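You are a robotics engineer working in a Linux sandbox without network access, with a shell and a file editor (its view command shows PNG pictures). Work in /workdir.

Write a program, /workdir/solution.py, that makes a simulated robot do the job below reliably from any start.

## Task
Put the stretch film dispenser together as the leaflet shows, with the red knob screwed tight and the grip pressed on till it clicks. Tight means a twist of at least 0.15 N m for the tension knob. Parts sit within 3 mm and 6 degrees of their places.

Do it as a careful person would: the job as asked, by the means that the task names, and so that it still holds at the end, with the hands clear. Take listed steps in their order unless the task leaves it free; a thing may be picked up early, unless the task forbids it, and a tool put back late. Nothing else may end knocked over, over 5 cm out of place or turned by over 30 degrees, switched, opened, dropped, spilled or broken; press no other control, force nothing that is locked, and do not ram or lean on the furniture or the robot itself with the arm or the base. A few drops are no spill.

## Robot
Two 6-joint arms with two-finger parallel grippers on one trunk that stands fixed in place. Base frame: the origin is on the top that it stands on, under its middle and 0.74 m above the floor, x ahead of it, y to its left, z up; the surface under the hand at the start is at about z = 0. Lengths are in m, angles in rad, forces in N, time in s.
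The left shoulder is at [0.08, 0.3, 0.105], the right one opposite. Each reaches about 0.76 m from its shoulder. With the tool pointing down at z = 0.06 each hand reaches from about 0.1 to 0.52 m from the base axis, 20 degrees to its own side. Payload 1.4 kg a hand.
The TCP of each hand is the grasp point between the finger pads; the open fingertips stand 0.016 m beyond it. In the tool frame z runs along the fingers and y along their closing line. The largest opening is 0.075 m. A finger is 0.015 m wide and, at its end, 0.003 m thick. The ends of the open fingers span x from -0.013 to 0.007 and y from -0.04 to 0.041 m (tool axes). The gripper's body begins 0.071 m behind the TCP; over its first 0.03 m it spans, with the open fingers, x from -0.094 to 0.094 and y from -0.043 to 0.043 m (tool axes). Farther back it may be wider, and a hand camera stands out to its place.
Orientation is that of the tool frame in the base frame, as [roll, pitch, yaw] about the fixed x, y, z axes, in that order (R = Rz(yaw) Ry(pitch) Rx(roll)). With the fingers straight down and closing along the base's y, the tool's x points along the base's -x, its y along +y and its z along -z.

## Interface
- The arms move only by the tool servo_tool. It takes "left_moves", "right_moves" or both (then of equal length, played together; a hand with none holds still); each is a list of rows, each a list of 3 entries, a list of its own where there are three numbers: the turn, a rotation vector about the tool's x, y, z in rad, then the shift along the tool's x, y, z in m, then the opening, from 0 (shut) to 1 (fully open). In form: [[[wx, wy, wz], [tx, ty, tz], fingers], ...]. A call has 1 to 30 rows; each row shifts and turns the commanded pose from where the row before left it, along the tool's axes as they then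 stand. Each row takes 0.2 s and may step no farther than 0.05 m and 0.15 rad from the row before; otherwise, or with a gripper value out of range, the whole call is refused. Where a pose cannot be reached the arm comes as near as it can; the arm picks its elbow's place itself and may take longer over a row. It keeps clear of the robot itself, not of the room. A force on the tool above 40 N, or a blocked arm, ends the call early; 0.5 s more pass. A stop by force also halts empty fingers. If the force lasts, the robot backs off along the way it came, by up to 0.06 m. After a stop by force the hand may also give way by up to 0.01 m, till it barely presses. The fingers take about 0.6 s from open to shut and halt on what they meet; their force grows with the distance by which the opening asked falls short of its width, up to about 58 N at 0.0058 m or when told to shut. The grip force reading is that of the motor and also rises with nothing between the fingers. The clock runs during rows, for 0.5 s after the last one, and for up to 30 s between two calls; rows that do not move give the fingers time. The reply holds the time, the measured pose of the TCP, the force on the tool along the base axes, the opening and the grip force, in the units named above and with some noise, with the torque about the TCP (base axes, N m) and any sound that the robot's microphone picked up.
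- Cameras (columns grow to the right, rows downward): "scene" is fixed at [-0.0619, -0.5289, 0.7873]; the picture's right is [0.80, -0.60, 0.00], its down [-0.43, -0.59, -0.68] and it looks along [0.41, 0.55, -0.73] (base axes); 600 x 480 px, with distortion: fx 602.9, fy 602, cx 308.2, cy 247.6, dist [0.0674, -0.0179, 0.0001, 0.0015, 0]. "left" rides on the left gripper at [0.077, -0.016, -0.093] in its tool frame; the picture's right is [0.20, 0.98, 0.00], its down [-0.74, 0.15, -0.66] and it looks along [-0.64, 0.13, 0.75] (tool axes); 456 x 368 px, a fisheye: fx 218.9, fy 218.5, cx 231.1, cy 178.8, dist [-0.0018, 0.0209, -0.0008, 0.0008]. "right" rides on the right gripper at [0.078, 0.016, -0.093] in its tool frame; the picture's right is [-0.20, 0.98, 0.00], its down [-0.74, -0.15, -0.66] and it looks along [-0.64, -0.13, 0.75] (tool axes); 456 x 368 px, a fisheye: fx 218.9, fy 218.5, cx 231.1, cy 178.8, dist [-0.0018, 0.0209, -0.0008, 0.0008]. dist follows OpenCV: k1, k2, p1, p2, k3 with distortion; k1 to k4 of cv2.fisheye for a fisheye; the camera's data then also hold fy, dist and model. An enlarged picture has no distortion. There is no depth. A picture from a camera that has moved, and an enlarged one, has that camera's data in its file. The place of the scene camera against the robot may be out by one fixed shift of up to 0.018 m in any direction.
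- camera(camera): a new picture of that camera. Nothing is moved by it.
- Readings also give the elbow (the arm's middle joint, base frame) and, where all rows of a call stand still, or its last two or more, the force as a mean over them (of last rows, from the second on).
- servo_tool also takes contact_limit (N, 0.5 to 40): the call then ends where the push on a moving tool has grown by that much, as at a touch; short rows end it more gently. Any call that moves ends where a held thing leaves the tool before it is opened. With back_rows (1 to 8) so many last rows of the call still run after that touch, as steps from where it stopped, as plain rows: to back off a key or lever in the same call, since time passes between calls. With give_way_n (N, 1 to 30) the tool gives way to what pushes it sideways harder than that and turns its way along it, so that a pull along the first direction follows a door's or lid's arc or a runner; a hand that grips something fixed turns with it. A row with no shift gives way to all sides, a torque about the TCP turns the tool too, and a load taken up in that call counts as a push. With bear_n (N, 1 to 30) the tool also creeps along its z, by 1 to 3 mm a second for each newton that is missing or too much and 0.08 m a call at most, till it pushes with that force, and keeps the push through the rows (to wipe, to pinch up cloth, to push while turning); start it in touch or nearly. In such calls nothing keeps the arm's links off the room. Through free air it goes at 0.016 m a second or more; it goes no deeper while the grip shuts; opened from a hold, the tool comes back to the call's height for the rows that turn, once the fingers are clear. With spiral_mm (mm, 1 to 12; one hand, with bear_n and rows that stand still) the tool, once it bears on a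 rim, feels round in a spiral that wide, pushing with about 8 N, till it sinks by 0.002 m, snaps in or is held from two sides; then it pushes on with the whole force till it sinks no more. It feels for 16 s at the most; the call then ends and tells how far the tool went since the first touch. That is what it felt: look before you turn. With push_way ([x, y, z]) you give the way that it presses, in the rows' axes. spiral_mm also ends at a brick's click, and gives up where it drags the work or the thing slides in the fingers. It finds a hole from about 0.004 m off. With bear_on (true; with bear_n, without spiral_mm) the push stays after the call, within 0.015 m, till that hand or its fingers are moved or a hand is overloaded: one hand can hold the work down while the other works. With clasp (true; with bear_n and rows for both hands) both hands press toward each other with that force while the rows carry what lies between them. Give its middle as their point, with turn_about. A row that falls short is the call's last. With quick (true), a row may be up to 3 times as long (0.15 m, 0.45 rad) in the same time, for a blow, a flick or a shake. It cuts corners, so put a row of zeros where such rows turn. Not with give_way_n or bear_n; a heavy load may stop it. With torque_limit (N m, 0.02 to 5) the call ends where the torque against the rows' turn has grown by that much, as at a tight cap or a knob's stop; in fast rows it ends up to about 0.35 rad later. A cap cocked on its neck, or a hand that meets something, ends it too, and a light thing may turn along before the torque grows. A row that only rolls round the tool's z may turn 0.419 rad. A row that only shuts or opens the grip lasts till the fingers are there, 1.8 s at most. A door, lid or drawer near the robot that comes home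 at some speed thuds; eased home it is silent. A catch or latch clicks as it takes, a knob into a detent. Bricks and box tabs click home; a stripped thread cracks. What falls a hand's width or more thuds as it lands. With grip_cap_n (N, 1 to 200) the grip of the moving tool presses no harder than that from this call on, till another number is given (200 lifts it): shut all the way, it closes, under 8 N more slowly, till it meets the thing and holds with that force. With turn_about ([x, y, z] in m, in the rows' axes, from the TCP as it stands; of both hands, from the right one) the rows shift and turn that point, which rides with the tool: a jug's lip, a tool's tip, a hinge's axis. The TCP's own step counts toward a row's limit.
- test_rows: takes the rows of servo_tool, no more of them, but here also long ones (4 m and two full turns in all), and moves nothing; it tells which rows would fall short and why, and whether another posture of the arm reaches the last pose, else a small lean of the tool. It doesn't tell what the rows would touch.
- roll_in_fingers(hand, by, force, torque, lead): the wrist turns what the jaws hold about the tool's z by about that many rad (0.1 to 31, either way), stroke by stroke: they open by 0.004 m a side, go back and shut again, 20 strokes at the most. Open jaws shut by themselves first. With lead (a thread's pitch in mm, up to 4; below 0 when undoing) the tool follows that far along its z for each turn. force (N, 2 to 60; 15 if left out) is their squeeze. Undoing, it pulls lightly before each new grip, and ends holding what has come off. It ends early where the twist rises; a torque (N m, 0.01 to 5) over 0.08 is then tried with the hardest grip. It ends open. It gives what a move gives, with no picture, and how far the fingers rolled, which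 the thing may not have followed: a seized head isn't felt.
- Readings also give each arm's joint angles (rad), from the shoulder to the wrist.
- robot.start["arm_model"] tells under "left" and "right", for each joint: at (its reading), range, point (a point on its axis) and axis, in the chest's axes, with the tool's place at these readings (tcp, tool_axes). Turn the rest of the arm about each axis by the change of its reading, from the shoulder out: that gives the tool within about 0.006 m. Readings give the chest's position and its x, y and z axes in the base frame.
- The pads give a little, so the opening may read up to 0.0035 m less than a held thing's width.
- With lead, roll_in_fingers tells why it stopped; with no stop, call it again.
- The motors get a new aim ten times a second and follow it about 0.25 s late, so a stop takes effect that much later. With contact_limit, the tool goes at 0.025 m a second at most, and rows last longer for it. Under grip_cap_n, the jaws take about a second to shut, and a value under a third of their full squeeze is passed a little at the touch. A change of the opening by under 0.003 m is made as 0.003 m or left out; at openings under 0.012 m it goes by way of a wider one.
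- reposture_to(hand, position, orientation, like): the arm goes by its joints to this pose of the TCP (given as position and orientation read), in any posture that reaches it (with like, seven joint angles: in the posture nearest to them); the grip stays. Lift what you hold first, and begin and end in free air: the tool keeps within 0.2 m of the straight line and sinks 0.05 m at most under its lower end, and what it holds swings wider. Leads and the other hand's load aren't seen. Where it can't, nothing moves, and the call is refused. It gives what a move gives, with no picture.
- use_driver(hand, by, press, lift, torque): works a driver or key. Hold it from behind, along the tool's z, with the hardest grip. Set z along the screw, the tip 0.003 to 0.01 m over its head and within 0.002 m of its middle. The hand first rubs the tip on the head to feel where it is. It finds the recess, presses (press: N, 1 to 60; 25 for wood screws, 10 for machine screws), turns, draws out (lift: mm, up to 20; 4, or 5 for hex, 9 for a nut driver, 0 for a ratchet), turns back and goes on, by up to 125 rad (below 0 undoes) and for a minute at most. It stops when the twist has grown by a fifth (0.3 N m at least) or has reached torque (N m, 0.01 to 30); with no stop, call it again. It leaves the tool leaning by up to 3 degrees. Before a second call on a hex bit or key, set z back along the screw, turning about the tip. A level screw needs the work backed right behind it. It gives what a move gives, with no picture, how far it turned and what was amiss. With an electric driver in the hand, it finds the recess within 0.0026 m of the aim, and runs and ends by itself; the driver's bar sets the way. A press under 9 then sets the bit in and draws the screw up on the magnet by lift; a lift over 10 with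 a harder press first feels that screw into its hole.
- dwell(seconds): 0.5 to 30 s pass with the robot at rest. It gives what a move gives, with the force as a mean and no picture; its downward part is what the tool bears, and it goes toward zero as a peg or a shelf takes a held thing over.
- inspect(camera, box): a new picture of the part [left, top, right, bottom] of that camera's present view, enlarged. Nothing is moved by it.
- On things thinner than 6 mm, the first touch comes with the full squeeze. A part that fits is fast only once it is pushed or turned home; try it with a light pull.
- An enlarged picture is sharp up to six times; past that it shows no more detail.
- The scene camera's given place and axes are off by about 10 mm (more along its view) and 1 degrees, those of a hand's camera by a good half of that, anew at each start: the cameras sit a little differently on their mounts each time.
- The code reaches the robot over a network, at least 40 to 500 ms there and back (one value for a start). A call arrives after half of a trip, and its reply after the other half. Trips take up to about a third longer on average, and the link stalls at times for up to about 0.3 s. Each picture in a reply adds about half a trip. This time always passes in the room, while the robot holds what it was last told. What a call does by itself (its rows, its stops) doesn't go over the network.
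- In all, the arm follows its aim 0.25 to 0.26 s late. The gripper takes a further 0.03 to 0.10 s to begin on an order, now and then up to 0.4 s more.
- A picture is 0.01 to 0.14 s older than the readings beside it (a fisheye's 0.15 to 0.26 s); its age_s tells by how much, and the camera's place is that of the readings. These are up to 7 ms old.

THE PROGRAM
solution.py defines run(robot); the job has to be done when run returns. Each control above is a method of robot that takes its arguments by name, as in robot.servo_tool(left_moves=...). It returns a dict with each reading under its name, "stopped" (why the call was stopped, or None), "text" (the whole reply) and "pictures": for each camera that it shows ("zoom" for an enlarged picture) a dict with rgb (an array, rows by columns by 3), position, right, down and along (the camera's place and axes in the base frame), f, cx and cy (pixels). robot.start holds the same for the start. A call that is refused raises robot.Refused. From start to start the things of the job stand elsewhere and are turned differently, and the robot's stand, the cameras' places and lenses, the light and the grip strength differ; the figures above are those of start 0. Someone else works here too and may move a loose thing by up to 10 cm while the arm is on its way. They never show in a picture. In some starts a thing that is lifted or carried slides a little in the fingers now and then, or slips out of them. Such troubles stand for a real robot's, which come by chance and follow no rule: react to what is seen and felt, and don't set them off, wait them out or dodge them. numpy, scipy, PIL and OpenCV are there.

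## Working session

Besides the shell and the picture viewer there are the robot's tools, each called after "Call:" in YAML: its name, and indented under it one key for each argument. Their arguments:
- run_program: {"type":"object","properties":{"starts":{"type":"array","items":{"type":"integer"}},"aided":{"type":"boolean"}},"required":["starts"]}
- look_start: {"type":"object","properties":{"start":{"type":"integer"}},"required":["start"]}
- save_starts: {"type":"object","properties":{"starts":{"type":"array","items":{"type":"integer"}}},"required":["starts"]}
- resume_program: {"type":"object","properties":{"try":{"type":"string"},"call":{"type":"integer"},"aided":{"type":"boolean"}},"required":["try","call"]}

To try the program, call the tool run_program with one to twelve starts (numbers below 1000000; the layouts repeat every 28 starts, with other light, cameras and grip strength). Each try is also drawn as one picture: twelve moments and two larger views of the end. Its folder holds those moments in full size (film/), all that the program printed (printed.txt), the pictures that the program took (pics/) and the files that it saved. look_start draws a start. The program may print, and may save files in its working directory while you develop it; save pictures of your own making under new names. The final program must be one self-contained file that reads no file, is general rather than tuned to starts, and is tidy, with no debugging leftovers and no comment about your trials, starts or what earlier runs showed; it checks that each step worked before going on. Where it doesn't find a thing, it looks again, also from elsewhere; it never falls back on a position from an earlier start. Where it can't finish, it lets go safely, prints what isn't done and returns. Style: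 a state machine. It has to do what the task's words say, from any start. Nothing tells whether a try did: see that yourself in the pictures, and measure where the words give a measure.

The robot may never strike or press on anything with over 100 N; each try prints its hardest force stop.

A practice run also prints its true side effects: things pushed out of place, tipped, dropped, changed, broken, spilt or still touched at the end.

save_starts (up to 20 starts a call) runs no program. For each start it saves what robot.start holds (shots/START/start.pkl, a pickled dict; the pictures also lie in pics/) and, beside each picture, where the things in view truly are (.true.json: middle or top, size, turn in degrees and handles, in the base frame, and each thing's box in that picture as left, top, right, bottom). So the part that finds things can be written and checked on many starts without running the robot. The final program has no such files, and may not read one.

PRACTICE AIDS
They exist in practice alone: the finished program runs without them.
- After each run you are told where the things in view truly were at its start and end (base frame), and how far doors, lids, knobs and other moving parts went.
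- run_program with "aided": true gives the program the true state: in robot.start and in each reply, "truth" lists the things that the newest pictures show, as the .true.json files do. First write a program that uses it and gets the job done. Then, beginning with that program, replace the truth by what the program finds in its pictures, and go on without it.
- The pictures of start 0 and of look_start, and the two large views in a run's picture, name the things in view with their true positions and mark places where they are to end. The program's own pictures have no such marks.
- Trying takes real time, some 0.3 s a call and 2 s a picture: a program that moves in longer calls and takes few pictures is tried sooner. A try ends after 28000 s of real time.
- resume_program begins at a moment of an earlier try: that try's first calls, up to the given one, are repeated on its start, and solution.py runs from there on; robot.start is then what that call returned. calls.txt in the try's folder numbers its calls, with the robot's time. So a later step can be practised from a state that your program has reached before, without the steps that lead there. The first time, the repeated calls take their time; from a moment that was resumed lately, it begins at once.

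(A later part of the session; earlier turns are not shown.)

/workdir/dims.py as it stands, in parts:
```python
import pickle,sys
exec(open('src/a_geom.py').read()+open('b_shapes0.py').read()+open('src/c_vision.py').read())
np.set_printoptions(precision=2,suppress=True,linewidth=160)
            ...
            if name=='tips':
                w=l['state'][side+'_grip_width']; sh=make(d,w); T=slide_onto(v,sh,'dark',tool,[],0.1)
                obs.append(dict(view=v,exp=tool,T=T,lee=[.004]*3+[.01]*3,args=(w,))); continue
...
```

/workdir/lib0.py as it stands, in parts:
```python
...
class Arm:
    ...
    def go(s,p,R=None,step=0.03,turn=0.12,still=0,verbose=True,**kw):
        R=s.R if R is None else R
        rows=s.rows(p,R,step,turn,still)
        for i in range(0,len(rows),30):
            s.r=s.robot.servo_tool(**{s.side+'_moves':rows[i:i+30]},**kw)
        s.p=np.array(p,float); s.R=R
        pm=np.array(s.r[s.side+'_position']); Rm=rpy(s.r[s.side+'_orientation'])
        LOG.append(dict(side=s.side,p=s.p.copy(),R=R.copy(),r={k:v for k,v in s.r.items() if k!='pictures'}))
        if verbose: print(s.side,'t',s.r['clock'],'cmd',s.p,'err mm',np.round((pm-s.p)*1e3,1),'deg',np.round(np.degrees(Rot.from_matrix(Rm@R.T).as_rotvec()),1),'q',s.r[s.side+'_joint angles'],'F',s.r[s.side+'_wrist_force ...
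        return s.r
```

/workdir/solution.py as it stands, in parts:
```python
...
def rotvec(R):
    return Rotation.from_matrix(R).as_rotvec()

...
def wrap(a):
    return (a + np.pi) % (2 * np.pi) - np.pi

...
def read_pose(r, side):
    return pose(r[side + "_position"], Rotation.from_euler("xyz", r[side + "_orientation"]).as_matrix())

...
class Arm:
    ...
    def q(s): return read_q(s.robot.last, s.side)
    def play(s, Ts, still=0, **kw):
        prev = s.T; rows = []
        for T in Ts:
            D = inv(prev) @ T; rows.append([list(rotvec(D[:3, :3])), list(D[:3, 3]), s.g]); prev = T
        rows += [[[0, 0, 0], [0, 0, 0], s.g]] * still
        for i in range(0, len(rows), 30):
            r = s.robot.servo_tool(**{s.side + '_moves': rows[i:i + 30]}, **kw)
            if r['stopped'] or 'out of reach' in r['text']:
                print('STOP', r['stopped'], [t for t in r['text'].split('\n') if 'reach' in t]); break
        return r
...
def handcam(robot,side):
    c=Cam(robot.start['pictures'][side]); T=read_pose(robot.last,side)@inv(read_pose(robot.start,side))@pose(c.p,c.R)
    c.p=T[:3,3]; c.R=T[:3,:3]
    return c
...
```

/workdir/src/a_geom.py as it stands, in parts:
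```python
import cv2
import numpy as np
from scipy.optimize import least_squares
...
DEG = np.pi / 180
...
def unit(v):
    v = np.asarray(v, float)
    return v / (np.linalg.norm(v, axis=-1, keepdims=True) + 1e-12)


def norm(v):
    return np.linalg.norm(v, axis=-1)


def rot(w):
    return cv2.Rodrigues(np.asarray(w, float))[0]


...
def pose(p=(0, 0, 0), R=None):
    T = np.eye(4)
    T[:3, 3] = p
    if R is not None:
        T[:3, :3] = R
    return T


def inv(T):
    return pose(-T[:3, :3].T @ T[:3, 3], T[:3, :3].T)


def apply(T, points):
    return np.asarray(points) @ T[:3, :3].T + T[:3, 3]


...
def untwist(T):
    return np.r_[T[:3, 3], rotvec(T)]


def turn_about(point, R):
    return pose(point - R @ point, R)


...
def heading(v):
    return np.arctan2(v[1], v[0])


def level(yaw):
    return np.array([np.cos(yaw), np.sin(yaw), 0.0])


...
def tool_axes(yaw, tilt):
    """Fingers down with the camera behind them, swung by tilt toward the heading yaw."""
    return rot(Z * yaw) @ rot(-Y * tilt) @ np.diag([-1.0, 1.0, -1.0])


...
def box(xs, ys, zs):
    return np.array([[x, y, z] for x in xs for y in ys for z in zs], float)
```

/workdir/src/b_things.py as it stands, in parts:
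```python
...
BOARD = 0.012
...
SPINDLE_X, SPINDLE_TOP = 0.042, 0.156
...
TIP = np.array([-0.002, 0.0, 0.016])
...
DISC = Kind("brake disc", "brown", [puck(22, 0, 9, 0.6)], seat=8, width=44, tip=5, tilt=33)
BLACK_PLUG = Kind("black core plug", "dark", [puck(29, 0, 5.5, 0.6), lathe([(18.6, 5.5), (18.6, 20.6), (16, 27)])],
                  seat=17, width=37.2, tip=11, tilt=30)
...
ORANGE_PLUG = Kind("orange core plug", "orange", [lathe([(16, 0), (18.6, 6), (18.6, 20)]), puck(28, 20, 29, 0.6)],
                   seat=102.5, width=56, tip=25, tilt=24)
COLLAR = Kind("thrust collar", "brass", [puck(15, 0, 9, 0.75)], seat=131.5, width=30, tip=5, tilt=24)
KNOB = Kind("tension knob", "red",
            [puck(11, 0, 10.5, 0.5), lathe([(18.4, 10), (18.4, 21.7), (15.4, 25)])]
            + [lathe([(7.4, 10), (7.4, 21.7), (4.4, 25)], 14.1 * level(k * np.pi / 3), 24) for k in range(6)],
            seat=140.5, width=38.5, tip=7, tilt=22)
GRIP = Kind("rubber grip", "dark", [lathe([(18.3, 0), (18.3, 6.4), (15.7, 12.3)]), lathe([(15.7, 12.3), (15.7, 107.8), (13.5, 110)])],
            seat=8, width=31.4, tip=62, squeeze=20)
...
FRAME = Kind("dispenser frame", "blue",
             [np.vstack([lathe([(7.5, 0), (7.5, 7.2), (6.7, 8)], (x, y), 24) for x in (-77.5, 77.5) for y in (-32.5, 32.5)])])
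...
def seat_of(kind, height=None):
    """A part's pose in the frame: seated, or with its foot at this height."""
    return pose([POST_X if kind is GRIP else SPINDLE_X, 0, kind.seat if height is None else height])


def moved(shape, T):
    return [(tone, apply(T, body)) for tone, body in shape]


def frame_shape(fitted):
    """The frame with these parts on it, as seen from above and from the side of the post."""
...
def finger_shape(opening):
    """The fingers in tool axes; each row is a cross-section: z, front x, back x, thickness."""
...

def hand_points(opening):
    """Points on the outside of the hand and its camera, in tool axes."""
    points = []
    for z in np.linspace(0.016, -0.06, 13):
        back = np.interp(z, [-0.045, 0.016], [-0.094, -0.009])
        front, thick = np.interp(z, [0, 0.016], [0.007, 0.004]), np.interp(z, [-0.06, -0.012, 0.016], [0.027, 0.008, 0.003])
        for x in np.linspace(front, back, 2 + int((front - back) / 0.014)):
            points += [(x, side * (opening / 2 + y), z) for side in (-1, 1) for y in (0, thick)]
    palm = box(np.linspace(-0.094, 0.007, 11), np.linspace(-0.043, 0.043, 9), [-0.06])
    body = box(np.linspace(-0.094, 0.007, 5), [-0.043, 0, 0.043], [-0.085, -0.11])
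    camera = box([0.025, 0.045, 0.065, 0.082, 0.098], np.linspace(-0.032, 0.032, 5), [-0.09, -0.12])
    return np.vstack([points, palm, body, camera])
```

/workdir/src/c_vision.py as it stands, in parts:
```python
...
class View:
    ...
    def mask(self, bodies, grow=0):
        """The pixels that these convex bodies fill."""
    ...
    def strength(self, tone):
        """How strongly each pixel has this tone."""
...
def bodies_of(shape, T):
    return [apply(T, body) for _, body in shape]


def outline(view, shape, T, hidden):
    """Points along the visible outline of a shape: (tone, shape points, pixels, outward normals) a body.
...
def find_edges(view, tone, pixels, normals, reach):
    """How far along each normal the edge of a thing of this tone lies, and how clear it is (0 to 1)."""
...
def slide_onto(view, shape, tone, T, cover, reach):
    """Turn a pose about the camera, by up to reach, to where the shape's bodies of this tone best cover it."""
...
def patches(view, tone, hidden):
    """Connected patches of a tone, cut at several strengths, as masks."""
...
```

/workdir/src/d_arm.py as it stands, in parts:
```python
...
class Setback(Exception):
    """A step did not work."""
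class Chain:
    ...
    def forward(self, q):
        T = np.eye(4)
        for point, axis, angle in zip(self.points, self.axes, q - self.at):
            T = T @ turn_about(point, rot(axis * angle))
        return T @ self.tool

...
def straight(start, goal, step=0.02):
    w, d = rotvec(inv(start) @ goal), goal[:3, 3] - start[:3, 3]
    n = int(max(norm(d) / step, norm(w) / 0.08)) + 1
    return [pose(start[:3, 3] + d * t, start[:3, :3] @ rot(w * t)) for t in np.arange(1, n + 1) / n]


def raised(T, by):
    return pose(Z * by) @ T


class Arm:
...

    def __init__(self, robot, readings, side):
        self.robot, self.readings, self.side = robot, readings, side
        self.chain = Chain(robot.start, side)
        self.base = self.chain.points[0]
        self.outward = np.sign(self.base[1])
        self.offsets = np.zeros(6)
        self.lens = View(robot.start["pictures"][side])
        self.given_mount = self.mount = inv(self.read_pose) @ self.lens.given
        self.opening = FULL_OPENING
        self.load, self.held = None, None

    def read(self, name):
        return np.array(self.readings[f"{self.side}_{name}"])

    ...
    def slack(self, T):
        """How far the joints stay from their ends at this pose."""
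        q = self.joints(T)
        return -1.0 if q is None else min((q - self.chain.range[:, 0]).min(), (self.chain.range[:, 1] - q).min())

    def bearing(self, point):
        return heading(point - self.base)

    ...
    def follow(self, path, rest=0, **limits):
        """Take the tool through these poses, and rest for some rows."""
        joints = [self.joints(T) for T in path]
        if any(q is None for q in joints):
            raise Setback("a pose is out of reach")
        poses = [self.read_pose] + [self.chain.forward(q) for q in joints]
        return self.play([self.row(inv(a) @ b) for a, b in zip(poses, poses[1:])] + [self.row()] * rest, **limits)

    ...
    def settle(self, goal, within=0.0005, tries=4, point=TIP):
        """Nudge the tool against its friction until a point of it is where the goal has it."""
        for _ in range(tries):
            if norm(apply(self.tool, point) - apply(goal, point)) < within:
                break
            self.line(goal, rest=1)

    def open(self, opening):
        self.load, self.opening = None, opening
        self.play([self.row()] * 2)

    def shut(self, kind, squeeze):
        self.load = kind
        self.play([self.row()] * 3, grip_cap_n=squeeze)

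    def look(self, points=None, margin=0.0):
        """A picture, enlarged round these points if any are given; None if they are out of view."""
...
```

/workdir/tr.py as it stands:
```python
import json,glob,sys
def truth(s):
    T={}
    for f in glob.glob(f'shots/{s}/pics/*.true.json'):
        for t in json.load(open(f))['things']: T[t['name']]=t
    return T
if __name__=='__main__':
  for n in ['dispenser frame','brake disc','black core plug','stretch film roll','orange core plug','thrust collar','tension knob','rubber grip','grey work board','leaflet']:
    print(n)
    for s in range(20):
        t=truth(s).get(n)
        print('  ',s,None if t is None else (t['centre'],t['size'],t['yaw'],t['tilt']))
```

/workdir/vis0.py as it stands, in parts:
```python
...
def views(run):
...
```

```bash
cd /workdir && python3 - <<'EOF'
s=open('src/b_things.py').read()
s=s.replace('''def hand_points(opening):
    """Points on the outside of the hand and its camera, in tool axes."""''','''@lru_cache(maxsize=None)
def finger_points(opening):
    """Points on the outside of the fingers, in tool axes."""''')
s=s[:s.index("    palm = box(")]+'''    return np.array(points)


HAND_POINTS = np.vstack([box(np.linspace(-0.094, 0.007, 11), np.linspace(-0.043, 0.043, 9), [-0.06]),
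                         box(np.linspace(-0.094, 0.007, 5), [-0.043, 0, 0.043], [-0.085, -0.11]),
                         box([0.025, 0.045, 0.065, 0.082, 0.098], np.linspace(-0.032, 0.032, 5), [-0.09, -0.12]),
                         box([-0.084, -0.044, -0.004], [-0.04, 0, 0.04], [-0.15, -0.2])])


'''
open('src/b_things.py','w').write(s)
s=open('src/a_geom.py').read()
s=s.replace("import cv2\n","from functools import lru_cache\n\nimport cv2\n",1)
open('src/a_geom.py','w').write(s)
EOF
cat > src/e_room.py <<'EOF'
# ---------------------------------------------------------------- room to move

def distance(points, solid):
    """From points to an upright rounded block (x, half length, half width, rounding, bottom, top)."""
    x, length, width, rounding, low, high = solid
    side = np.hypot(np.maximum(np.abs(points[:, 0] - x) - length, 0), np.maximum(np.abs(points[:, 1]) - width, 0)) - rounding
    up = np.maximum(low - points[:, 2], points[:, 2] - high)
    return (np.hypot(np.maximum(side, 0), np.maximum(up, 0)) + np.minimum(np.maximum(side, up), 0)).min()


class Room:
    """Where the things are, and the ways for a hand between them."""

    def __init__(self):
        self.loose = {}
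        self.fitted = []
        self.frame = None
        self.floor = BOARD + SPINDLE_TOP

    def things(self):
        """Each known thing with its pose."""
        known = dict(self.loose)
        if self.frame is not None:
            known.update({kind: self.frame @ seat_of(kind) for kind in self.fitted}, )
            known[FRAME] = self.frame
        return known

    def gap(self, points, skip=()):
        """The least distance from points to the things, and to what stands behind the board."""
        gaps = [1.0]
        for kind, T in self.things().items():
            if kind not in skip:
                local = apply(inv(T), points)
                gaps += [distance(local, solid) for solid in kind.solids]
        if self.frame is not None:
            ahead, z = self.frame[0, 3] + 0.177 - points[:, 0], points[:, 2]
            gaps += [np.maximum(ahead + 0.005, z - 0.08).min(), np.maximum(ahead + 0.025, z - 0.12).min(),
                     np.maximum(0.94 * (ahead + 0.36 * z), z - 0.27).min()]
        return min(gaps)

    def clearance(self, arm, T, opening, skip=(), flying=False, load=None):
        """How clear the hand is at a pose; below zero if it collides or is out of reach.

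        Only while flying do the fingers and the load have to keep off the board."""
        if arm.slack(T) < 0.07:
            return -1.0
        body = apply(T, HAND_POINTS)
        points = apply(T, np.vstack([HAND_POINTS, finger_points(round(opening, 3))] + ([] if load is None else [load])))
        own_base = distance(points - arm.base * [1, 1, 0], (0, 0, 0, 0.07, 0, 0.16))
        return min(self.gap(points, skip), own_base, (points if flying else body)[:, 2].min() - self.floor)

    def flight(self, arm, T):
        if arm.load is None:
            return self.clearance(arm, T, arm.opening, flying=True)
        return self.clearance(arm, T, arm.load.width, flying=True, load=apply(arm.held, arm.load.corners[::6]))

    def travel(self, arm, goal, rest=0):
        """Go to a pose through free air, over the things where that is needed."""
        start, best = arm.tool, (0.001, None)
        for height in (0, 0.08, 0.12, 0.16, 0.2, 0.24, 0.28, 0.32):
            up, over = self.aloft(arm, start, height), self.aloft(arm, goal, height)
            if up is None or over is None:
                continue
            path = (straight(start, up, 0.03) if up is not start else []) + arm.arc(up, over)
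            path += straight(over, goal, 0.025) if over is not goal else []
            gaps = np.array([self.flight(arm, T) for T in [start] + path])
            places = np.array([T[:3, 3] for T in [start] + path])
            wanted = np.minimum(gaps[0] + 0.2 * norm(places - places[0]), gaps[-1] + 0.2 * norm(places - places[-1]))
            if (gaps >= np.minimum(wanted - 0.003, 0.025)).all():
                best = (1.0, path)
                break
            best = max(best, (gaps[1:].min(), path), key=lambda pair: pair[0])
        if best[1] is None:
            raise Setback(f"there is no free way for the {arm.side} arm")
        if not arm.follow(best[1], rest):
            raise Setback(f"the {arm.side} arm was stopped on its way")

    @staticmethod
    def aloft(arm, T, height):
        """The pose at this height at least, leaning outward as far as the arm needs."""
        if T[2, 3] >= height:
            return T
        across = np.cross(level(arm.bearing(T[:3, 3])), Z)
        for lean in np.arange(0, 50, 5) * DEG:
            higher = pose([T[0, 3], T[1, 3], height], rot(across * lean) @ T[:3, :3])
            if arm.slack(higher) > 0.12:
                return higher
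        return None

    def vantages(self, arm, target, distances, clear=0.03):
        """Free poses from which the camera has this point in view, clear of the fingers; plainest first."""
        found = []
        for far in distances:
            for tilt in (20, 30, 10, 42):
                for turn in (0, -20, 20, -40, 40, -60, 60):
                    R = tool_axes(arm.bearing(target) + turn * DEG, tilt * DEG)
                    T = pose(target - R @ (far * unit([-0.3, 0, 1]) + arm.mount[:3, 3]), R)
                    if arm.slack(T) > 0.15 and self.flight(arm, T) > clear:
                        found.append((abs(turn) + abs(tilt - 20) + 300 * abs(far - distances[0]), T))
        return [T for _, T in sorted(found, key=lambda pair: pair[0])]


EOF
cat > src/f_sight.py <<'EOF'
# ---------------------------------------------------------------- finding things

def resting_poses(kind):
    """The ways in which a thing can rest on the board at the origin; a lying one has its z along x."""
    poses = [] if kind is GRIP else [pose(Z * BOARD)]
    if kind in (BLACK_PLUG, ORANGE_PLUG, KNOB):
        poses.append(pose(Z * (BOARD + kind.height), rot(X * np.pi)))
    if kind not in (FRAME, DISC, COLLAR):
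        poses.append(pose([-kind.height / 2, 0, BOARD + kind.radius - 0.001], rot(Y * np.pi / 2)))
    return poses


def lies(T):
    return abs(T[2, 2]) < 0.7


def on_level(view, pixels, z):
    """Where the rays through pixels meet a level plane."""
    rays = view.rays(pixels) @ view.camera[:3, :3].T
    return view.camera[:3, 3] + rays * ((z - view.camera[2, 3]) / np.minimum(rays[:, 2:], -0.02))


def sightings(view, kind, cover):
    """Likely poses of a thing in a wide picture, best first."""
    hidden, to_camera, found = view.mask(cover, 2), inv(view.camera), []
    for patch in patches(view, kind.tone, hidden):
        pixels = np.argwhere(patch)[:, ::-1]
        for rest in resting_poses(kind):
            height = apply(rest, kind.middle)[2]
            ground = on_level(view, pixels[::1 + len(pixels) // 300], height)
            middle = np.median(ground, axis=0)
            if not (0.1 < middle[0] < 0.56 and abs(middle[1]) < 0.7):
                continue
            along = heading(np.linalg.eigh(np.cov(ground[:, :2].T))[1][:, 1])
            turns = (0, -0.3, 0.3, np.pi / 2) if kind is FRAME or lies(rest) else (0,)
            for turn in turns:
                T = pose(middle * [1, 1, 0], rot(Z * (along + turn))) @ rest
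                drawn = view.mask(bodies_of(kind.shape, to_camera @ T)) & ~hidden
                overlap = (drawn & patch).sum() / (drawn | patch).sum()
                if overlap > 0.4:
                    found.append((overlap, T))
    chosen = []
    for overlap, T in sorted(found, key=lambda pair: -pair[0]):
        if all(norm(apply(T, kind.middle) - apply(U, kind.middle)) > 0.025 or abs(T[2, 2] - U[2, 2]) > 0.5 for U in chosen):
            chosen.append(T)
    return chosen[:4]


def stands_out(view, tone, bodies, cover):
    """Whether the picture has this tone where the bodies are, more than round them."""
    free = ~view.mask(cover, 3)
    inner = view.mask(bodies)
    rim = view.mask(bodies, 10) & ~inner & free
    if (inner & free).sum() < 200 or rim.sum() < 50:
        return False
    if tone == "dark":
        return np.percentile(view.light[rim], 65) - np.median(view.light[inner & free]) > 0.25
    return (view.strength(tone)[inner & free] > 0.15).mean() > 0.45


def match(view, shape, T, axes, leeway, cover, reach=0.025, slide=None):
    """Fit a shape that is expected at T; leeway is in `axes`. Gives the fit, with its pose as .pose."""
    local, expected = moved(shape, inv(axes) @ T), inv(view.camera) @ axes
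    start = expected
    if slide:
        slid = slide_onto(view, local, shape[0][0], expected, cover, slide)[:3, 3]
        up = expected[:3, 2]
        start = pose(slid * (expected[:3, 3] @ up) / (slid @ up), expected[:3, :3])
    fit = Fit([view], local, expected, leeway, cover, start, reach)
    fit.pose = view.camera @ fit.T @ inv(axes) @ T
    return fit


def match_resting(view, kind, T, cover):
    """Fit a loose part that rests near T, trying the turns that its outline can tell apart."""
    middle, fits = apply(T, kind.middle), []
    turns = (0, np.pi) if lies(T) else (0, np.pi / 9, -np.pi / 9) if kind is KNOB else (0,)
    for turn in turns:
        for slide in (0.2, None):
            turned = turn_about(middle, rot(Z * turn)) @ T
            fits.append(match(view, kind.shape, turned, pose(middle), [0.03, 0.03, 0.005, 0.015, 0.015, 0.3], cover, 0.04, slide))
    best = max(fits, key=lambda fit: fit.support)
    bodies = bodies_of(kind.shape, inv(view.camera) @ best.pose)
    if best.support > 0.6 and best.points > 40 and stands_out(view, kind.tone, bodies, cover):
        return best
    return None


def fit_fingers(arm):
    """Find how the camera truly sits against the fingers; tells whether that worked."""
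    shape, tips = finger_shape(arm.width), box([0.004, -0.009], [-0.045, 0.045], [0.016, -0.01])
    view = arm.look(apply(arm.tool, tips), 0.008)
    local, expected, fits = moved(shape, pose(-TIP)), inv(arm.given_mount) @ pose(TIP), []
    for depth in (0, -0.007, 0.007, -0.014, 0.014):
        start = raised(expected, depth)
        start = pose(slide_onto(view, local, "dark", start, [], 0.12)[:3, 3], expected[:3, :3])
        fits.append(Fit([view], local, expected, [0.008] * 3 + [0.008] * 3, start=start, reach=0.03))
    best = max(fits, key=lambda fit: fit.support)
    if best.support > 0.7:
        arm.mount = arm.finger_mount = pose(TIP) @ inv(best.T)
    return best.support > 0.7


def calibrate(arms, sights, frame):
    """Set the joints' offsets so that all sights of the frame agree; gives its pose and the sights' misfits."""
    def unpack(x):
        mounts = [turn_about(TIP, rot(x[9 + 9 * k:12 + 9 * k])) @ arm.finger_mount for k, arm in enumerate(arms)]
        return pose([x[0], x[1], BOARD], rot(Z * x[2])), [x[3 + 9 * k:9 + 9 * k] for k in range(len(arms))], mounts

    def misfits(x):
        T, offsets, mounts = unpack(x)
        return np.array([untwist(inv(T) @ arms[k].chain.forward(joints + offsets[k]) @ mounts[k] @ seen)
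                         for k, joints, seen in sights]) / ([0.0015] * 3 + [0.006] * 3)

    spread = np.r_[[10] * 3, ([0.04] * 6 + [0.008] * 3) * len(arms)]
    x = np.r_[frame[:2, 3], heading(frame[:3, 0]), np.zeros(9 * len(arms))]
    x = least_squares(lambda x: np.r_[misfits(x).ravel(), x / spread], x, loss="soft_l1", f_scale=2, x_scale=0.01).x
    frame, offsets, mounts = unpack(x)
    for arm, offset, mount in zip(arms, offsets, mounts):
        arm.offsets, arm.mount = offset, mount
    return frame, norm(misfits(x))


EOF
```

```text
(no output)
```

```bash
cd /workdir && cat > src/g_job.py <<'EOF'
# ---------------------------------------------------------------- the job

class Job:
    """A state machine: each state does one step, checks it and gives the next state."""

    def __init__(self, robot):
        self.robot, readings = robot, dict(robot.start)
        self.left, self.right = self.arms = [Arm(robot, readings, side) for side in ("left", "right")]
        self.room = Room()
        self.sights = []
        self.kind = self.arm = None

    def run(self):
        state = self.rise
        while state:
            state = state()

    # ---- looking

    def cover(self, arm, view, kind=None, T=None):
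        """What may hide a thing at T, or else all that is known, as bodies in the camera's axes."""
        bodies = []
        for other, U in self.room.things().items():
            if other is FRAME and kind is not FRAME:
                bodies += bodies_of(frame_shape(self.room.fitted)[0 if T is None else 1:], U)
            elif other is not kind and other in self.room.loose:
                bodies += bodies_of(other.shape, U)
        if T is not None:
            eye = view.camera[:2, 3]
            bodies = [b for b in bodies if norm(b.mean(axis=0)[:2] - eye) < norm(apply(T, kind.middle)[:2] - eye)]
        if arm.load not in (None, kind):
            bodies += bodies_of(arm.load.shape, view.tool @ arm.held)
        return view.fingers + [apply(inv(view.camera), b) for b in bodies]

    def see_frame(self, arm, T, rough=False):
        """Fit the frame, which stands near T; None if it is not seen well."""
        shape = frame_shape(self.room.fitted)
        view = arm.look(np.vstack(bodies_of(shape, T))[::5], 0.035 if rough else 0.008)
        if view is None:
            return None
        cover = self.cover(arm, view, FRAME, T)
        if rough:
            fits = [match(view, shape, U, U, [0.03] * 3 + [0.08, 0.08, 0.2], cover, 0.06, 0.25)
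                    for U in (T, T @ pose(R=rot(Z * np.pi)))]
        else:
            fits = [match(view, shape, T, T, [0.005] * 3 + [0.012, 0.012, 0.02], cover, reach) for reach in (0.02, 0.05)]
        best = max(fits, key=lambda fit: fit.support)
        best.sight = (self.arms.index(arm), view.joints, inv(view.camera) @ best.pose)
        return best if best.support > 0.6 and best.points > 80 else None

    def see_loose(self, arm, kind, T):
        """Measure a loose part that rests near T and note where it is; tells whether it was there."""
        view = arm.look(apply(T, kind.corners), 0.015)
        fit = view and match_resting(view, kind, T, self.cover(arm, view, kind, T))
        if fit:
            self.room.loose[kind] = fit.pose
        return bool(fit)

    def see_load(self, arm):
        """Measure how the part sits in the fingers; tells whether it is there."""
        kind, tool = arm.load, arm.tool
        view = arm.look(apply(tool @ arm.held, kind.corners), 0.008)
        if view is None or abs(arm.width - kind.width) > 0.008:
            return False
        fits = [match(view, kind.shape, view.tool @ arm.held, view.tool @ pose(TIP), [0.008, 0.002, 0.008, 0.015, 0.12, 0.015],
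                      view.fingers, reach) for reach in (0.025, 0.08)]
        best = max(fits, key=lambda fit: fit.support)
        if best.support > 0.6:
            arm.held = inv(view.tool) @ best.pose
        return best.support > 0.6

    def scan(self, arm, kinds):
        """Look for parts in a wide picture from where the hand is."""
        view = arm.look()
        for kind in kinds:
            self.room.loose.pop(kind, None)
        for kind in kinds:
            any(self.see_loose(arm, kind, T) for T in sightings(view, kind, self.cover(arm, view)))

    def lookouts(self, attempt):
        """Take the hands in turn to places that overlook the board."""
        for arm in self.arms:
            for y in (0.12, 0.38):
                poses = self.room.vantages(arm, np.array([0.35, y * arm.outward, BOARD]), (0.34, 0.3, 0.38))
                if poses:
                    self.use(arm)
                    self.room.travel(arm, poses[3 * attempt % len(poses)], rest=1)
                    yield arm

    # ---- moving

    def park(self, arm):
        yaw = arm.outward * 25 * DEG
        home = pose(arm.base * [1, 1, 0] + 0.24 * level(yaw) + Z * 0.26, tool_axes(yaw, 28 * DEG))
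        if norm(arm.tool[:3, 3] - home[:3, 3]) > 0.04:
            self.room.travel(arm, home, rest=1)

    def use(self, arm):
        """Take the other arm out of this one's way."""
        for other in self.arms:
            if other is not arm and other.tool[1, 3] * other.outward < 0.3:
                self.park(other)
        self.arm = arm

    def hover(self, kind, grasp, T, above):
        """The grasp, raised till the fingertips are this far above the part."""
        return raised(grasp, apply(T, kind.corners)[:, 2].max() + above - apply(grasp, TIP)[2])

    def plan_grasp(self, arm, kind):
        """The best (part's pose, its pose in the hand) for picking a part up; None if there is none."""
        room, T, best = self.room, self.room.loose[kind], (-np.inf, None)
        step = 60 * DEG if kind is KNOB else 12 * DEG
        for spin in np.arange(0, 2 * np.pi, step):
            spun = T @ pose(R=rot(Z * spin))
            turn = abs(wrap(heading(spun[:3, 0]) - arm.bearing(T[:3, 3])))
            if turn > 85 * DEG:
                continue
            for extra in np.array([0, -4, 6, 12] + [-12] * (arm is self.right)) * DEG:
                R = tool_axes(0, kind.tilt + extra)
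                held = inv(pose(Z * kind.tip - R @ TIP, R))
                grasp = spun @ inv(held)
                clear = min(room.clearance(arm, U, kind.opening, [kind]) for U in (grasp, self.hover(kind, grasp, T, 0.05)))
                merit = min(clear, 0.016) * 1000 - turn / DEG / 25 - abs(extra) / DEG / 6
                if clear > 0.002 and merit > best[0]:
                    best = (merit, (spun, held))
        return best[1]

    def plan_placing(self, arm, poses, skip=()):
        """The best spin about their z for these poses of the held part, and its merit."""
        best = (-np.inf, None)
        for spin in np.arange(0, 360, 8) * DEG:
            tools = [T @ pose(R=rot(Z * spin)) @ inv(arm.held) for T in poses]
            slack = min(arm.slack(T) for T in tools)
            if slack > 0.08:
                turn = abs(wrap(heading(np.cross(tools[0][:3, 1], Z)) - arm.bearing(tools[0][:3, 3])))
                clear = min(self.room.clearance(arm, T, arm.load.opening, skip) for T in tools)
                merit = min(clear, 0.025) * 1000 - turn / DEG / 10 + min(slack, 0.25) * 20
                if clear > 0.001 and merit > best[0]:
                    best = (merit, pose(R=rot(Z * spin)))
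        return best

    # ---- states

    def rise(self):
        for arm in self.arms:
            start = arm.tool
            for height, lean in ((0.17, 13), (0.24, 24)):
                arm.line(pose([start[0, 3], start[1, 3], height], tool_axes(0, lean * DEG)))
        for arm in self.arms:
            self.park(arm)
            if not fit_fingers(arm):
                raise Setback("fingers")
        return self.find_frame

    def find_frame(self):
        for attempt in range(3):
            for arm in self.lookouts(attempt):
                view = arm.look()
                for T in sightings(view, FRAME, view.fingers):
                    fit = self.see_frame(arm, T, rough=True)
                    if fit:
                        self.sights = [fit.sight]
                        self.room.frame, _ = calibrate(self.arms, self.sights, fit.pose)
                        self.room.floor = BOARD + ROLL.height
                        return self.learn_arms
        raise Setback("the frame was not found")

    def learn_arms(self):
        """Look at the frame from many sides, to learn how the arms truly stand."""
        room = self.room
        for k, arm in enumerate(self.arms):
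            self.use(arm)
            poses = room.vantages(arm, apply(room.frame, Z * 0.05), (0.27, 0.22, 0.33), 0.045)
            been = [joints for j, joints, _ in self.sights if j == k]
            while poses and sum(sight[0] == k for sight in self.sights) < 6:
                novelty = [min([norm(arm.joints(T) - q) for q in been], default=0) for T in poses]
                room.travel(arm, poses.pop(int(np.argmax(novelty))), rest=1)
                been.append(arm.joints(arm.tool))
                fit = self.see_frame(arm, room.frame, rough=True)
                if fit and fit.pose[:3, 0] @ room.frame[:3, 0] > 0.9:
                    self.sights.append(fit.sight)
                    room.frame, _ = calibrate(self.arms, self.sights, room.frame)
        return self.survey

    def missing(self):
        return [kind for kind in (ROLL, KNOB, COLLAR, ORANGE_PLUG, DISC, GRIP, BLACK_PLUG) if kind not in self.room.things()]

    def survey(self):
        for attempt in range(3):
            for arm in self.lookouts(attempt):
                self.scan(arm, self.missing())
                if not self.missing():
                    self.room.floor = BOARD
                    return self.choose
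        raise Setback("not found: " + ", ".join(kind.name for kind in self.missing()))

    def choose(self):
        self.kind = next((kind for kind in STACK if kind not in self.room.fitted), None)
        if self.kind is None:
            return self.finish
        self.use(self.left if self.plan_grasp(self.left, self.kind) else self.right)
        return self.pick

    def pick(self):
        arm, kind, room = self.arm, self.kind, self.room
        plan = self.plan_grasp(arm, kind)
        if plan is None:
            raise Setback(f"the {kind.name} cannot be gripped")
        T, held = plan
        arm.opening = kind.opening
        room.travel(arm, self.hover(kind, T @ inv(held), T, 0.05), rest=1)
        for above in (0.008, None):
            if not self.see_loose(arm, kind, T) or norm(room.loose[kind][:3, 3] - T[:3, 3]) > 0.012:
                self.scan(arm, [kind])
                return self.choose if kind in room.loose else self.survey
            T = room.loose[kind]
            grasp = T @ inv(held)
            if above:
                arm.line(self.hover(kind, grasp, T, above), 0.012, rest=1)
        arm.line(raised(grasp, 0.003), 0.008)
        arm.settle(grasp, 0.0008, 3)
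        arm.held = inv(arm.tool) @ T
        arm.shut(kind, kind.squeeze)
        del room.loose[kind]
        arm.line(raised(arm.tool, 0.035), 0.008, rest=1)
        if not self.see_load(arm):
            raise Setback(f"the {kind.name} is not in the hand")
        return self.thread if arm is self.left else self.relay

    def relay(self):
        """Set the part down where the left arm reaches it."""
        arm, kind, room = self.arm, self.kind, self.room
        spots = [room.frame[:3, 3] + [x, y, 0] for x in np.arange(-0.06, 0.1, 0.03) for y in np.arange(-0.26, -0.1, 0.03)]
        spots.sort(key=lambda p: 0.1 * norm(p - self.left.base) - min(room.gap(p[None] + Z * 0.005), 0.085))
        for spot in spots:
            _, spin = self.plan_placing(arm, [pose(spot), pose(spot + Z * 0.04)])
            if spin is not None:
                break
        else:
            raise Setback("no room")
        room.travel(arm, pose(spot + Z * 0.035) @ spin @ inv(arm.held), rest=1)
        if not self.see_load(arm):
            raise Setback(f"the {kind.name} is not in the hand")
        arm.line(pose(spot + Z * 0.008) @ spin @ inv(arm.held), 0.008)
        arm.line(pose(spot - Z * 0.002) @ spin @ inv(arm.held), 0.004, contact_limit=6)
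        room.loose[kind] = arm.tool @ arm.held
        arm.open(kind.opening)
        arm.line(self.hover(kind, arm.tool, room.loose[kind], 0.04), 0.012)
        return self.choose

    def thread(self):
        """Lower the part over the spindle as far as the hand can follow it."""
        arm, kind, room = self.arm, self.kind, self.room

        def lowest():
            palm = inv(arm.held)
            return max(kind.seat, SPINDLE_TOP - (-0.051 - arm.held[2, 3]) / arm.held[2, 2])

        def tool_at(height):
            return room.frame @ seat_of(kind, height) @ spin @ inv(arm.held)

        end = SPINDLE_TOP - 0.002 if kind is KNOB else lowest()
        _, spin = self.plan_placing(arm, [room.frame @ seat_of(kind, h) for h in (SPINDLE_TOP + 0.03, end)], room.fitted)
        if spin is None:
            raise Setback("cannot reach the spindle")
        room.travel(arm, tool_at(SPINDLE_TOP + 0.03))
        arm.line(tool_at(SPINDLE_TOP + 0.016), 0.007, rest=1)
        if not self.see_load(arm):
            raise Setback(f"the {kind.name} is not in the hand")
        fit = self.see_frame(arm, room.frame)
        if fit:
            room.frame = fit.pose
        for height in (0.01, 0.006, 0.003):
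            arm.line(tool_at(SPINDLE_TOP + height), 0.004)
        arm.settle(tool_at(SPINDLE_TOP + 0.002), point=arm.held[:3, 3])
        if kind is KNOB:
            return self.screw
        end = lowest()
        for height in (SPINDLE_TOP - 0.012, (SPINDLE_TOP - 0.012 + end) / 2, end):
            arm.line(tool_at(height), 0.005, contact_limit=8)
        arm.open(kind.opening)
        room.fitted.append(kind)
        arm.line(raised(arm.tool, BOARD + SPINDLE_TOP + 0.025 - apply(arm.tool, TIP)[2]), 0.015, rest=1)
        self.see_frame(arm, room.frame)
        return self.choose

    def screw(self):
        return None

    def finish(self):
        for arm in self.arms:
            self.park(arm)


def run(robot):
    Job(robot).run()
EOF
cat > hooks.py <<'EOF'


# ======== dev hooks
import pickle, time, traceback, inspect as _insp
np.set_printoptions(precision=1, suppress=True, linewidth=170)
LOG = open('log.txt', 'w'); DUMP = []; N = [0]; TRUTH = {}
def log(*a): print(*a, file=LOG, flush=True)
def mm(v): return np.round(np.asarray(v) * 1e3, 1)
def tilt_of(T): return np.round(np.degrees([T[0, 2], T[1, 2]]), 1)
class Rec:
    def __init__(s, robot):
        s._r = robot; s.start = robot.start; s.Refused = robot.Refused
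        for t in robot.start.get('truth', []): TRUTH[t['name']] = t
    def __getattr__(s, n):
        def f(**kw):
            r = getattr(s._r, n)(**kw); N[0] += 1
            for t in r.get('truth', []): TRUTH[t['name']] = t
            if n == 'servo_tool':
                for side in ('left', 'right'):
                    if side + '_moves' in kw:
                        rows = kw[side + '_moves']
                        extra = [l for l in r['text'].split('\n') if not l.startswith(('left', 'right', 'clock', 'chest'))]
                        who = [fr.function for fr in _insp.stack()[1:7] if fr.function not in ('play', 'follow', 'run', 'w', 'f')][:2]
                        log(f" #{N[0]} {r['clock']}s {side[0]} {'<'.join(who)} n{len(rows)}", {k: v for k, v in kw.items() if 'moves' not in k} or '', mm(r[side + '_position']), 'F', r[side + '_wrist_force'], 'Tz', r[side + '_ft_torque'][2], 'w', r[side + '_grip_width'], r[side + '_grasp_force'], r['stopped'] or '', extra or '')
            DUMP.append(dict(n=N[0], call=n, kw=kw, r={k: v for k, v in r.items() if k not in ('truth',)}))
            return r
        return f
def overlay(view, local, T, cover, name):
    im = np.ascontiguousarray(view.rgb[:, :, ::-1]).copy()
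    hid = view.mask(cover, 2 + int(0.012 * view.f[0]))
    for tone, P, uv, n in outline(view, local, T, hid):
        off, cl = find_edges(view, tone, uv, n, 3)
        for p, o, c in zip(uv, off, cl): cv2.circle(im, tuple((p * 4).astype(int)), 4, (0, 255, 0) if abs(o) < 1.5 and c > .3 else (0, 0, 255), -1, cv2.LINE_AA, 2)
    cv2.putText(im, name, (3, 14), 0, 0.5, (0, 255, 255), 1)
    return im
FITS = []
_Fi = Fit.__init__
def Fi(self, views, shape, expected, leeway, cover=(), start=None, reach=0.02):
    _Fi(self, views, shape, expected, leeway, cover, start, reach); FITS.append((self, views[0], shape, cover))
Fit.__init__ = Fi
def seen(owner, name, describe):
    old = owner[name] if isinstance(owner, dict) else getattr(owner, name)
    def w(*a, **k):
        del FITS[:]; out = old(*a, **k)
        if FITS:
            f, v, sh, cov = max(FITS, key=lambda q: q[0].support)
            tag = f'{N[0]:03d}_{name}'
            cv2.imwrite(tag + '.jpg', overlay(v, sh, f.T, cov, f'{tag} {f.support:.2f} {"ok" if out else "NO"}'))
            log(f'{tag}', 'ok' if out else 'NO', f'{f.support:.2f} n{f.points}', {str(t): round(float(s), 2) for t, s in f.shares.items()} if len(f.shares) > 1 else '', *describe(f, *a))
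        else: log(name, 'no view')
        return out
    if isinstance(owner, dict): owner[name] = w
    else: setattr(owner, name, w)
def vs_truth(kind, T):
    t = TRUTH.get(kind.name)
    return ('err', mm(apply(T, kind.middle if kind is not FRAME else Z * 0.078) - t['centre']), 'ttilt', t['tilt']) if t else ()
seen(globals(), 'fit_fingers', lambda f, arm: (arm.side, mm(untwist(inv(arm.given_mount) @ arm.mount)[:3]), np.degrees(untwist(inv(arm.given_mount) @ arm.mount)[3:])))
seen(Job, 'see_frame', lambda f, job, arm, T, *a: (arm.side, 'shift at tip', mm(apply(f.pose, [SPINDLE_X, 0, SPINDLE_TOP]) - apply(T, [SPINDLE_X, 0, SPINDLE_TOP])), 'tilt', tilt_of(f.pose), *vs_truth(FRAME, f.pose)))
seen(Job, 'see_loose', lambda f, job, arm, kind, T: (arm.side, kind.name, mm(f.pose[:3, 3]), 'shift', mm(f.pose[:3, 3] - T[:3, 3]), 'tilt', tilt_of(f.pose), *vs_truth(kind, f.pose)))
seen(Job, 'see_load', lambda f, job, arm: (arm.side, arm.load.name, 'held', mm(arm.held[:3, 3]), 'axis', np.degrees(np.arcsin(arm.held[:2, 2])), *vs_truth(arm.load, f.pose)))
_cal = calibrate
def calibrate(arms, sights, frame):
    out = _cal(arms, sights, frame); log('calib', mm(out[0][:3, 3]), round(np.degrees(heading(out[0][:3, 0])), 1), out[1], *[np.degrees(a.offsets) for a in arms]); return out
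_line = Arm.line
def line(self, goal, *a, **k):
    out = _line(self, goal, *a, **k); T = self.tool; log('      miss', mm(T[:3, 3] - goal[:3, 3]), np.degrees(rotvec(T @ inv(goal))), *(('foot', mm(apply(inv(JOB[0].room.frame) @ T, self.held[:3, 3]))) if self.load and JOB[0].room.frame is not None else ())); return out
Arm.line = line
def state_hook(name):
    old = getattr(Job, name)
    def w(self):
        log(f'== {name}', getattr(self.kind, 'name', ''), getattr(self.arm, 'side', ''), f'call {N[0]} cpu {time.process_time():.0f}'); snapshot(self, name); return old(self)
    w.__name__ = name
    setattr(Job, name, w)
def snapshot(job, name):
    k = lambda x: None if x is None else x.name
    pickle.dump(dict(state=name, n=N[0], kind=k(job.kind), arm=getattr(job.arm, 'side', None), start={q: v for q, v in job.robot.start.items() if q != 'truth'} if N[0] == 0 else None,
        arms=[{**{q: v for q, v in vars(a).items() if q not in ('robot', 'readings', 'load', 'chain', 'lens')}, 'load': k(a.load)} for a in job.arms],
        room={**vars(job.room), 'loose': {q.name: v for q, v in job.room.loose.items()}, 'fitted': [q.name for q in job.room.fitted]},
        job={q: v for q, v in vars(job).items() if isinstance(v, (int, float, bool, str, np.ndarray))}), SNAP); SNAP.flush()
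SNAP = open('snap.pkl', 'wb'); JOB = []
for _n in STATES:
    if hasattr(Job, _n): state_hook(_n)
def run(robot):
    robot = Rec(robot)
    try:
        if RESUME:
            import base64, zlib
            first, S = pickle.loads(zlib.decompress(base64.b64decode(RESUME))); now = robot.start; robot.start = first
            job = Job(robot); JOB.append(job); K = {q.name: q for q in PARTS}; K[None] = None; N[0] = S['n']
            job.left.readings.update(now)
            for a, d in zip(job.arms, S['arms']): vars(a).update(d); a.load = K[d['load']]
            vars(job.room).update(S['room']); job.room.loose = {K[q]: v for q, v in S['room']['loose'].items()}; job.room.fitted = [K[q] for q in S['room']['fitted']]
            vars(job).update(S['job']); job.kind = K[S['kind']]; job.arm = S['arm'] and getattr(job, S['arm']); job.rise = getattr(job, S['state'])
        else:
            job = Job(robot); JOB.append(job)
        job.run()
    except Exception:
        log(traceback.format_exc()); print(traceback.format_exc()[-400:])
    log('END calls', N[0], 'cpu', time.process_time())
    pickle.dump(DUMP, open('dump.pkl', 'wb'))
EOF
cat > build.py <<'EOF'
"""build.py [final] | build.py resume RUN CALL : concatenates src into solution.py"""
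import glob,sys,pickle,zlib,base64,re
core=''.join(open(f).read() for f in sorted(glob.glob('src/*.py')))
def snaps(run):
    f=open(glob.glob(f'runs/{run}*')[0]+'/snap.pkl','rb'); out=[]
    while True:
        try: out.append(pickle.load(f))
        except EOFError: return out
if __name__=='__main__':
    if sys.argv[1:2]==['final']: open('solution.py','w').write(core); sys.exit()
    res=None
    if sys.argv[1:2]==['resume']:
        S=snaps(sys.argv[2]); first=(snaps(sys.argv[4]) if len(sys.argv)>4 else S)[0]['start']
        first['pictures']={k:{**v,'rgb':v['rgb']*0} for k,v in first['pictures'].items()}
        s=[q for q in S if q['n']==int(sys.argv[3])][-1]; s['start']=None
        res=base64.b64encode(zlib.compress(pickle.dumps((first,s)))).decode(); print('resume in',s['state'])
    states=re.findall(r'    def (\w+)\(self\):',core[core.index('# ---- states'):]); states=[s for s in states if s!='missing']
    extra=open('extra.py').read() if glob.glob('extra.py') else ''
    open('solution.py','w').write(core+'\n'+extra+f'\nRESUME={res!r}\nSTATES={states!r}\n'+open('hooks.py').read())
EOF
python3 build.py && python3 -c "
import ast;ast.parse(open('solution.py').read())"
cat > off1.py <<'EOF'
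import pickle,time
from build import core
exec(core)
class R: start=pickle.load(open('shots/4/start.pkl','rb'))
job=Job(R)
import tr
T=tr.truth(4); room=job.room
room.frame=pose([*T['dispenser frame']['centre'][:2],BOARD])
t=time.time(); 
for arm in job.arms:
    for y in(.12,.38): print(len(room.vantages(arm,np.array([.35,y*arm.outward,BOARD]),(.34,.3,.38))))
room.floor=BOARD+.1
for arm in job.arms: print(len(room.vantages(arm, apply(room.frame, Z * 0.05), (0.27, 0.22, 0.33), 0.045)))
print(time.time()-t)
room.floor=BOARD
for k in STACK: room.loose[k]=pose([*T[k.name]['centre'][:2],BOARD])
for k in STACK:
    for arm in job.arms:
        t=time.time(); p=job.plan_grasp(arm,k)
        if p:
            arm.load=k; arm.held=p[1]; m,spin=job.plan_placing(arm,[room.frame@seat_of(k,h) for h in(.186,max(k.seat,.09))])
            print(k.name,arm.side,round(heading(p[0][:3,0])/DEG),round(np.arcsin(-p[1][0,2])/DEG),m,None if spin is None else round(heading(spin[:3,0])/DEG),round(time.time()-t,2))
EOF
python3 off1.py
```

```text
1
0
1
0
15
17
0.25279808044433594
brake disc left -72 33 27.149128658581187 -32 0.17
brake disc right 108 33 23.779920616641597 56 0.15
black core plug left 12 30 29.904755407331827 -32 0.16
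stretch film roll left 0 30 28.381576377049115 -32 0.14
orange core plug right 0 24 -inf None 0.15
thrust collar left -24 24 25.941175142969065 -32 0.16
thrust collar right 48 24 -inf None 0.16
tension knob right 0 22 -inf None 0.04
```

```bash
cd /workdir && python3 - <<'EOF'
s=open('src/g_job.py').read()
a=s.index("    def lookouts"); b=s.index("    # ---- moving")
s=s[:a]+'''    def lookouts(self, attempt):
        """Take the hands in turn to places that overlook the board; each attempt has other places."""
        reach, yaws = ((0.26, (10, -35)), (0.32, (-55, -12, 30)), (0.22, (45, -5, -50)))[attempt % 3]
        for arm in self.arms:
            for yaw in np.array(yaws) * DEG * arm.outward:
                place = pose(arm.base * [1, 1, 0] + reach * level(yaw), tool_axes(yaw, 15 * DEG))
                self.use(arm)
                self.room.travel(arm, self.room.aloft(arm, place, 0.235), rest=1)
                yield arm

'''+s[b:]
open('src/g_job.py','w').write(s)
EOF
python3 - <<'EOF'
import pickle
from build import core
exec(core)
class R: start=pickle.load(open('shots/4/start.pkl','rb'))
job=Job(R); arm=job.left
for reach in(.22,.26,.32):
    T=job.room.aloft(arm,pose(arm.base*[1,1,0]+reach*X,tool_axes(0,15*DEG)),.235); print(np.arcsin(T[0,2])/DEG,arm.slack(T),job.room.flight(arm,T))
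EOF
python3 build.py
```

```text
24.999999999999996 0.16130658313346014 0.05080860236045079
24.999999999999996 0.20292812604596278 0.05080860236045079
24.999999999999996 0.22331533928740366 0.05080860236045079
```

Call:
run_program:
  starts: [4]
  aided: true

```text
start 4: the program ran to its end; ended at 147 s after 87 calls; force stops 0; side effects: none; picture: runs/008_start4/film.png
truly, at the start (base frame, m): brake disc middle [0.405, 0.035, 0.017], turned -71.0 degrees; black core plug middle [0.325, 0.35, 0.026], turned -90.0 degrees; stretch film roll middle [0.443, 0.316, 0.062], turned 26.0 degrees; orange core plug middle [0.449, -0.182, 0.027], turned -132.0 degrees; thrust collar middle [0.339, 0.014, 0.017], turned -127.0 degrees; tension knob middle [0.42, -0.331, 0.025], turned -180.0 degrees; rubber grip middle [0.312, -0.291, 0.029], turned 15.0 degrees; dispenser frame middle [0.325, 0.115, 0.09], turned -180.0 degrees; orange t-shirt middle [0.597, -0.347, 0.04], its own corners (two of the hem, then the upper outer ends) [[0.553, -0.354, 0.006], [0.598, -0.355, 0.005], [0.652, -0.425, 0.005], [0.584, -0.237, 0.005]], the middle of its top edge [0.644, -0.332, 0.006], 19% lying open; white clothes tub middle [0.599, -0.34, 0.038], turned -90.0 degrees; grey work board middle [0.325, 0.05, 0.009], turned -90.0 degrees; leaflet middle [0.599, 0.08, 0.133], turned -90.0 degrees; bundle of card pads middle [0.606, 0.57, 0.014], turned -87.0 degrees
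truly, at the end (base frame, m): brake disc middle [0.367, 0.115, 0.025], turned -11.0 degrees; black core plug middle [0.325, 0.35, 0.026], turned -90.0 degrees; stretch film roll middle [0.443, 0.316, 0.062], turned 26.0 degrees; orange core plug middle [0.449, -0.182, 0.027], turned -132.0 degrees; thrust collar middle [0.339, 0.014, 0.017], turned -127.0 degrees; tension knob middle [0.42, -0.331, 0.025], turned -180.0 degrees; rubber grip middle [0.315, -0.301, 0.029], turned -72.0 degrees; dispenser frame middle [0.325, 0.115, 0.09], turned -180.0 degrees; orange t-shirt middle [0.597, -0.347, 0.04], its own corners (two of the hem, then the upper outer ends) [[0.553, -0.354, 0.006], [0.598, -0.355, 0.005], [0.652, -0.425, 0.005], [0.584, -0.237, 0.005]], the middle of its top edge [0.644, -0.332, 0.006], 19% lying open; white clothes tub middle [0.599, -0.34, 0.038], turned -90.0 degrees; grey work board middle [0.325, 0.05, 0.009], turned -90.0 degrees; bundle of card pads middle [0.606, 0.57, 0.014], turned -87.0 degrees
} cpu {time.process_time():.0f}'); snapshot(self, name); return old(self)
                                                                                                                                                                 ~~~^^^^^^
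  File "solution.py", line 1003, in pick
    raise Setback(f"the {kind.name} cannot be gripped")
<run_path>.Setback: the black core plug cannot be gripped
```

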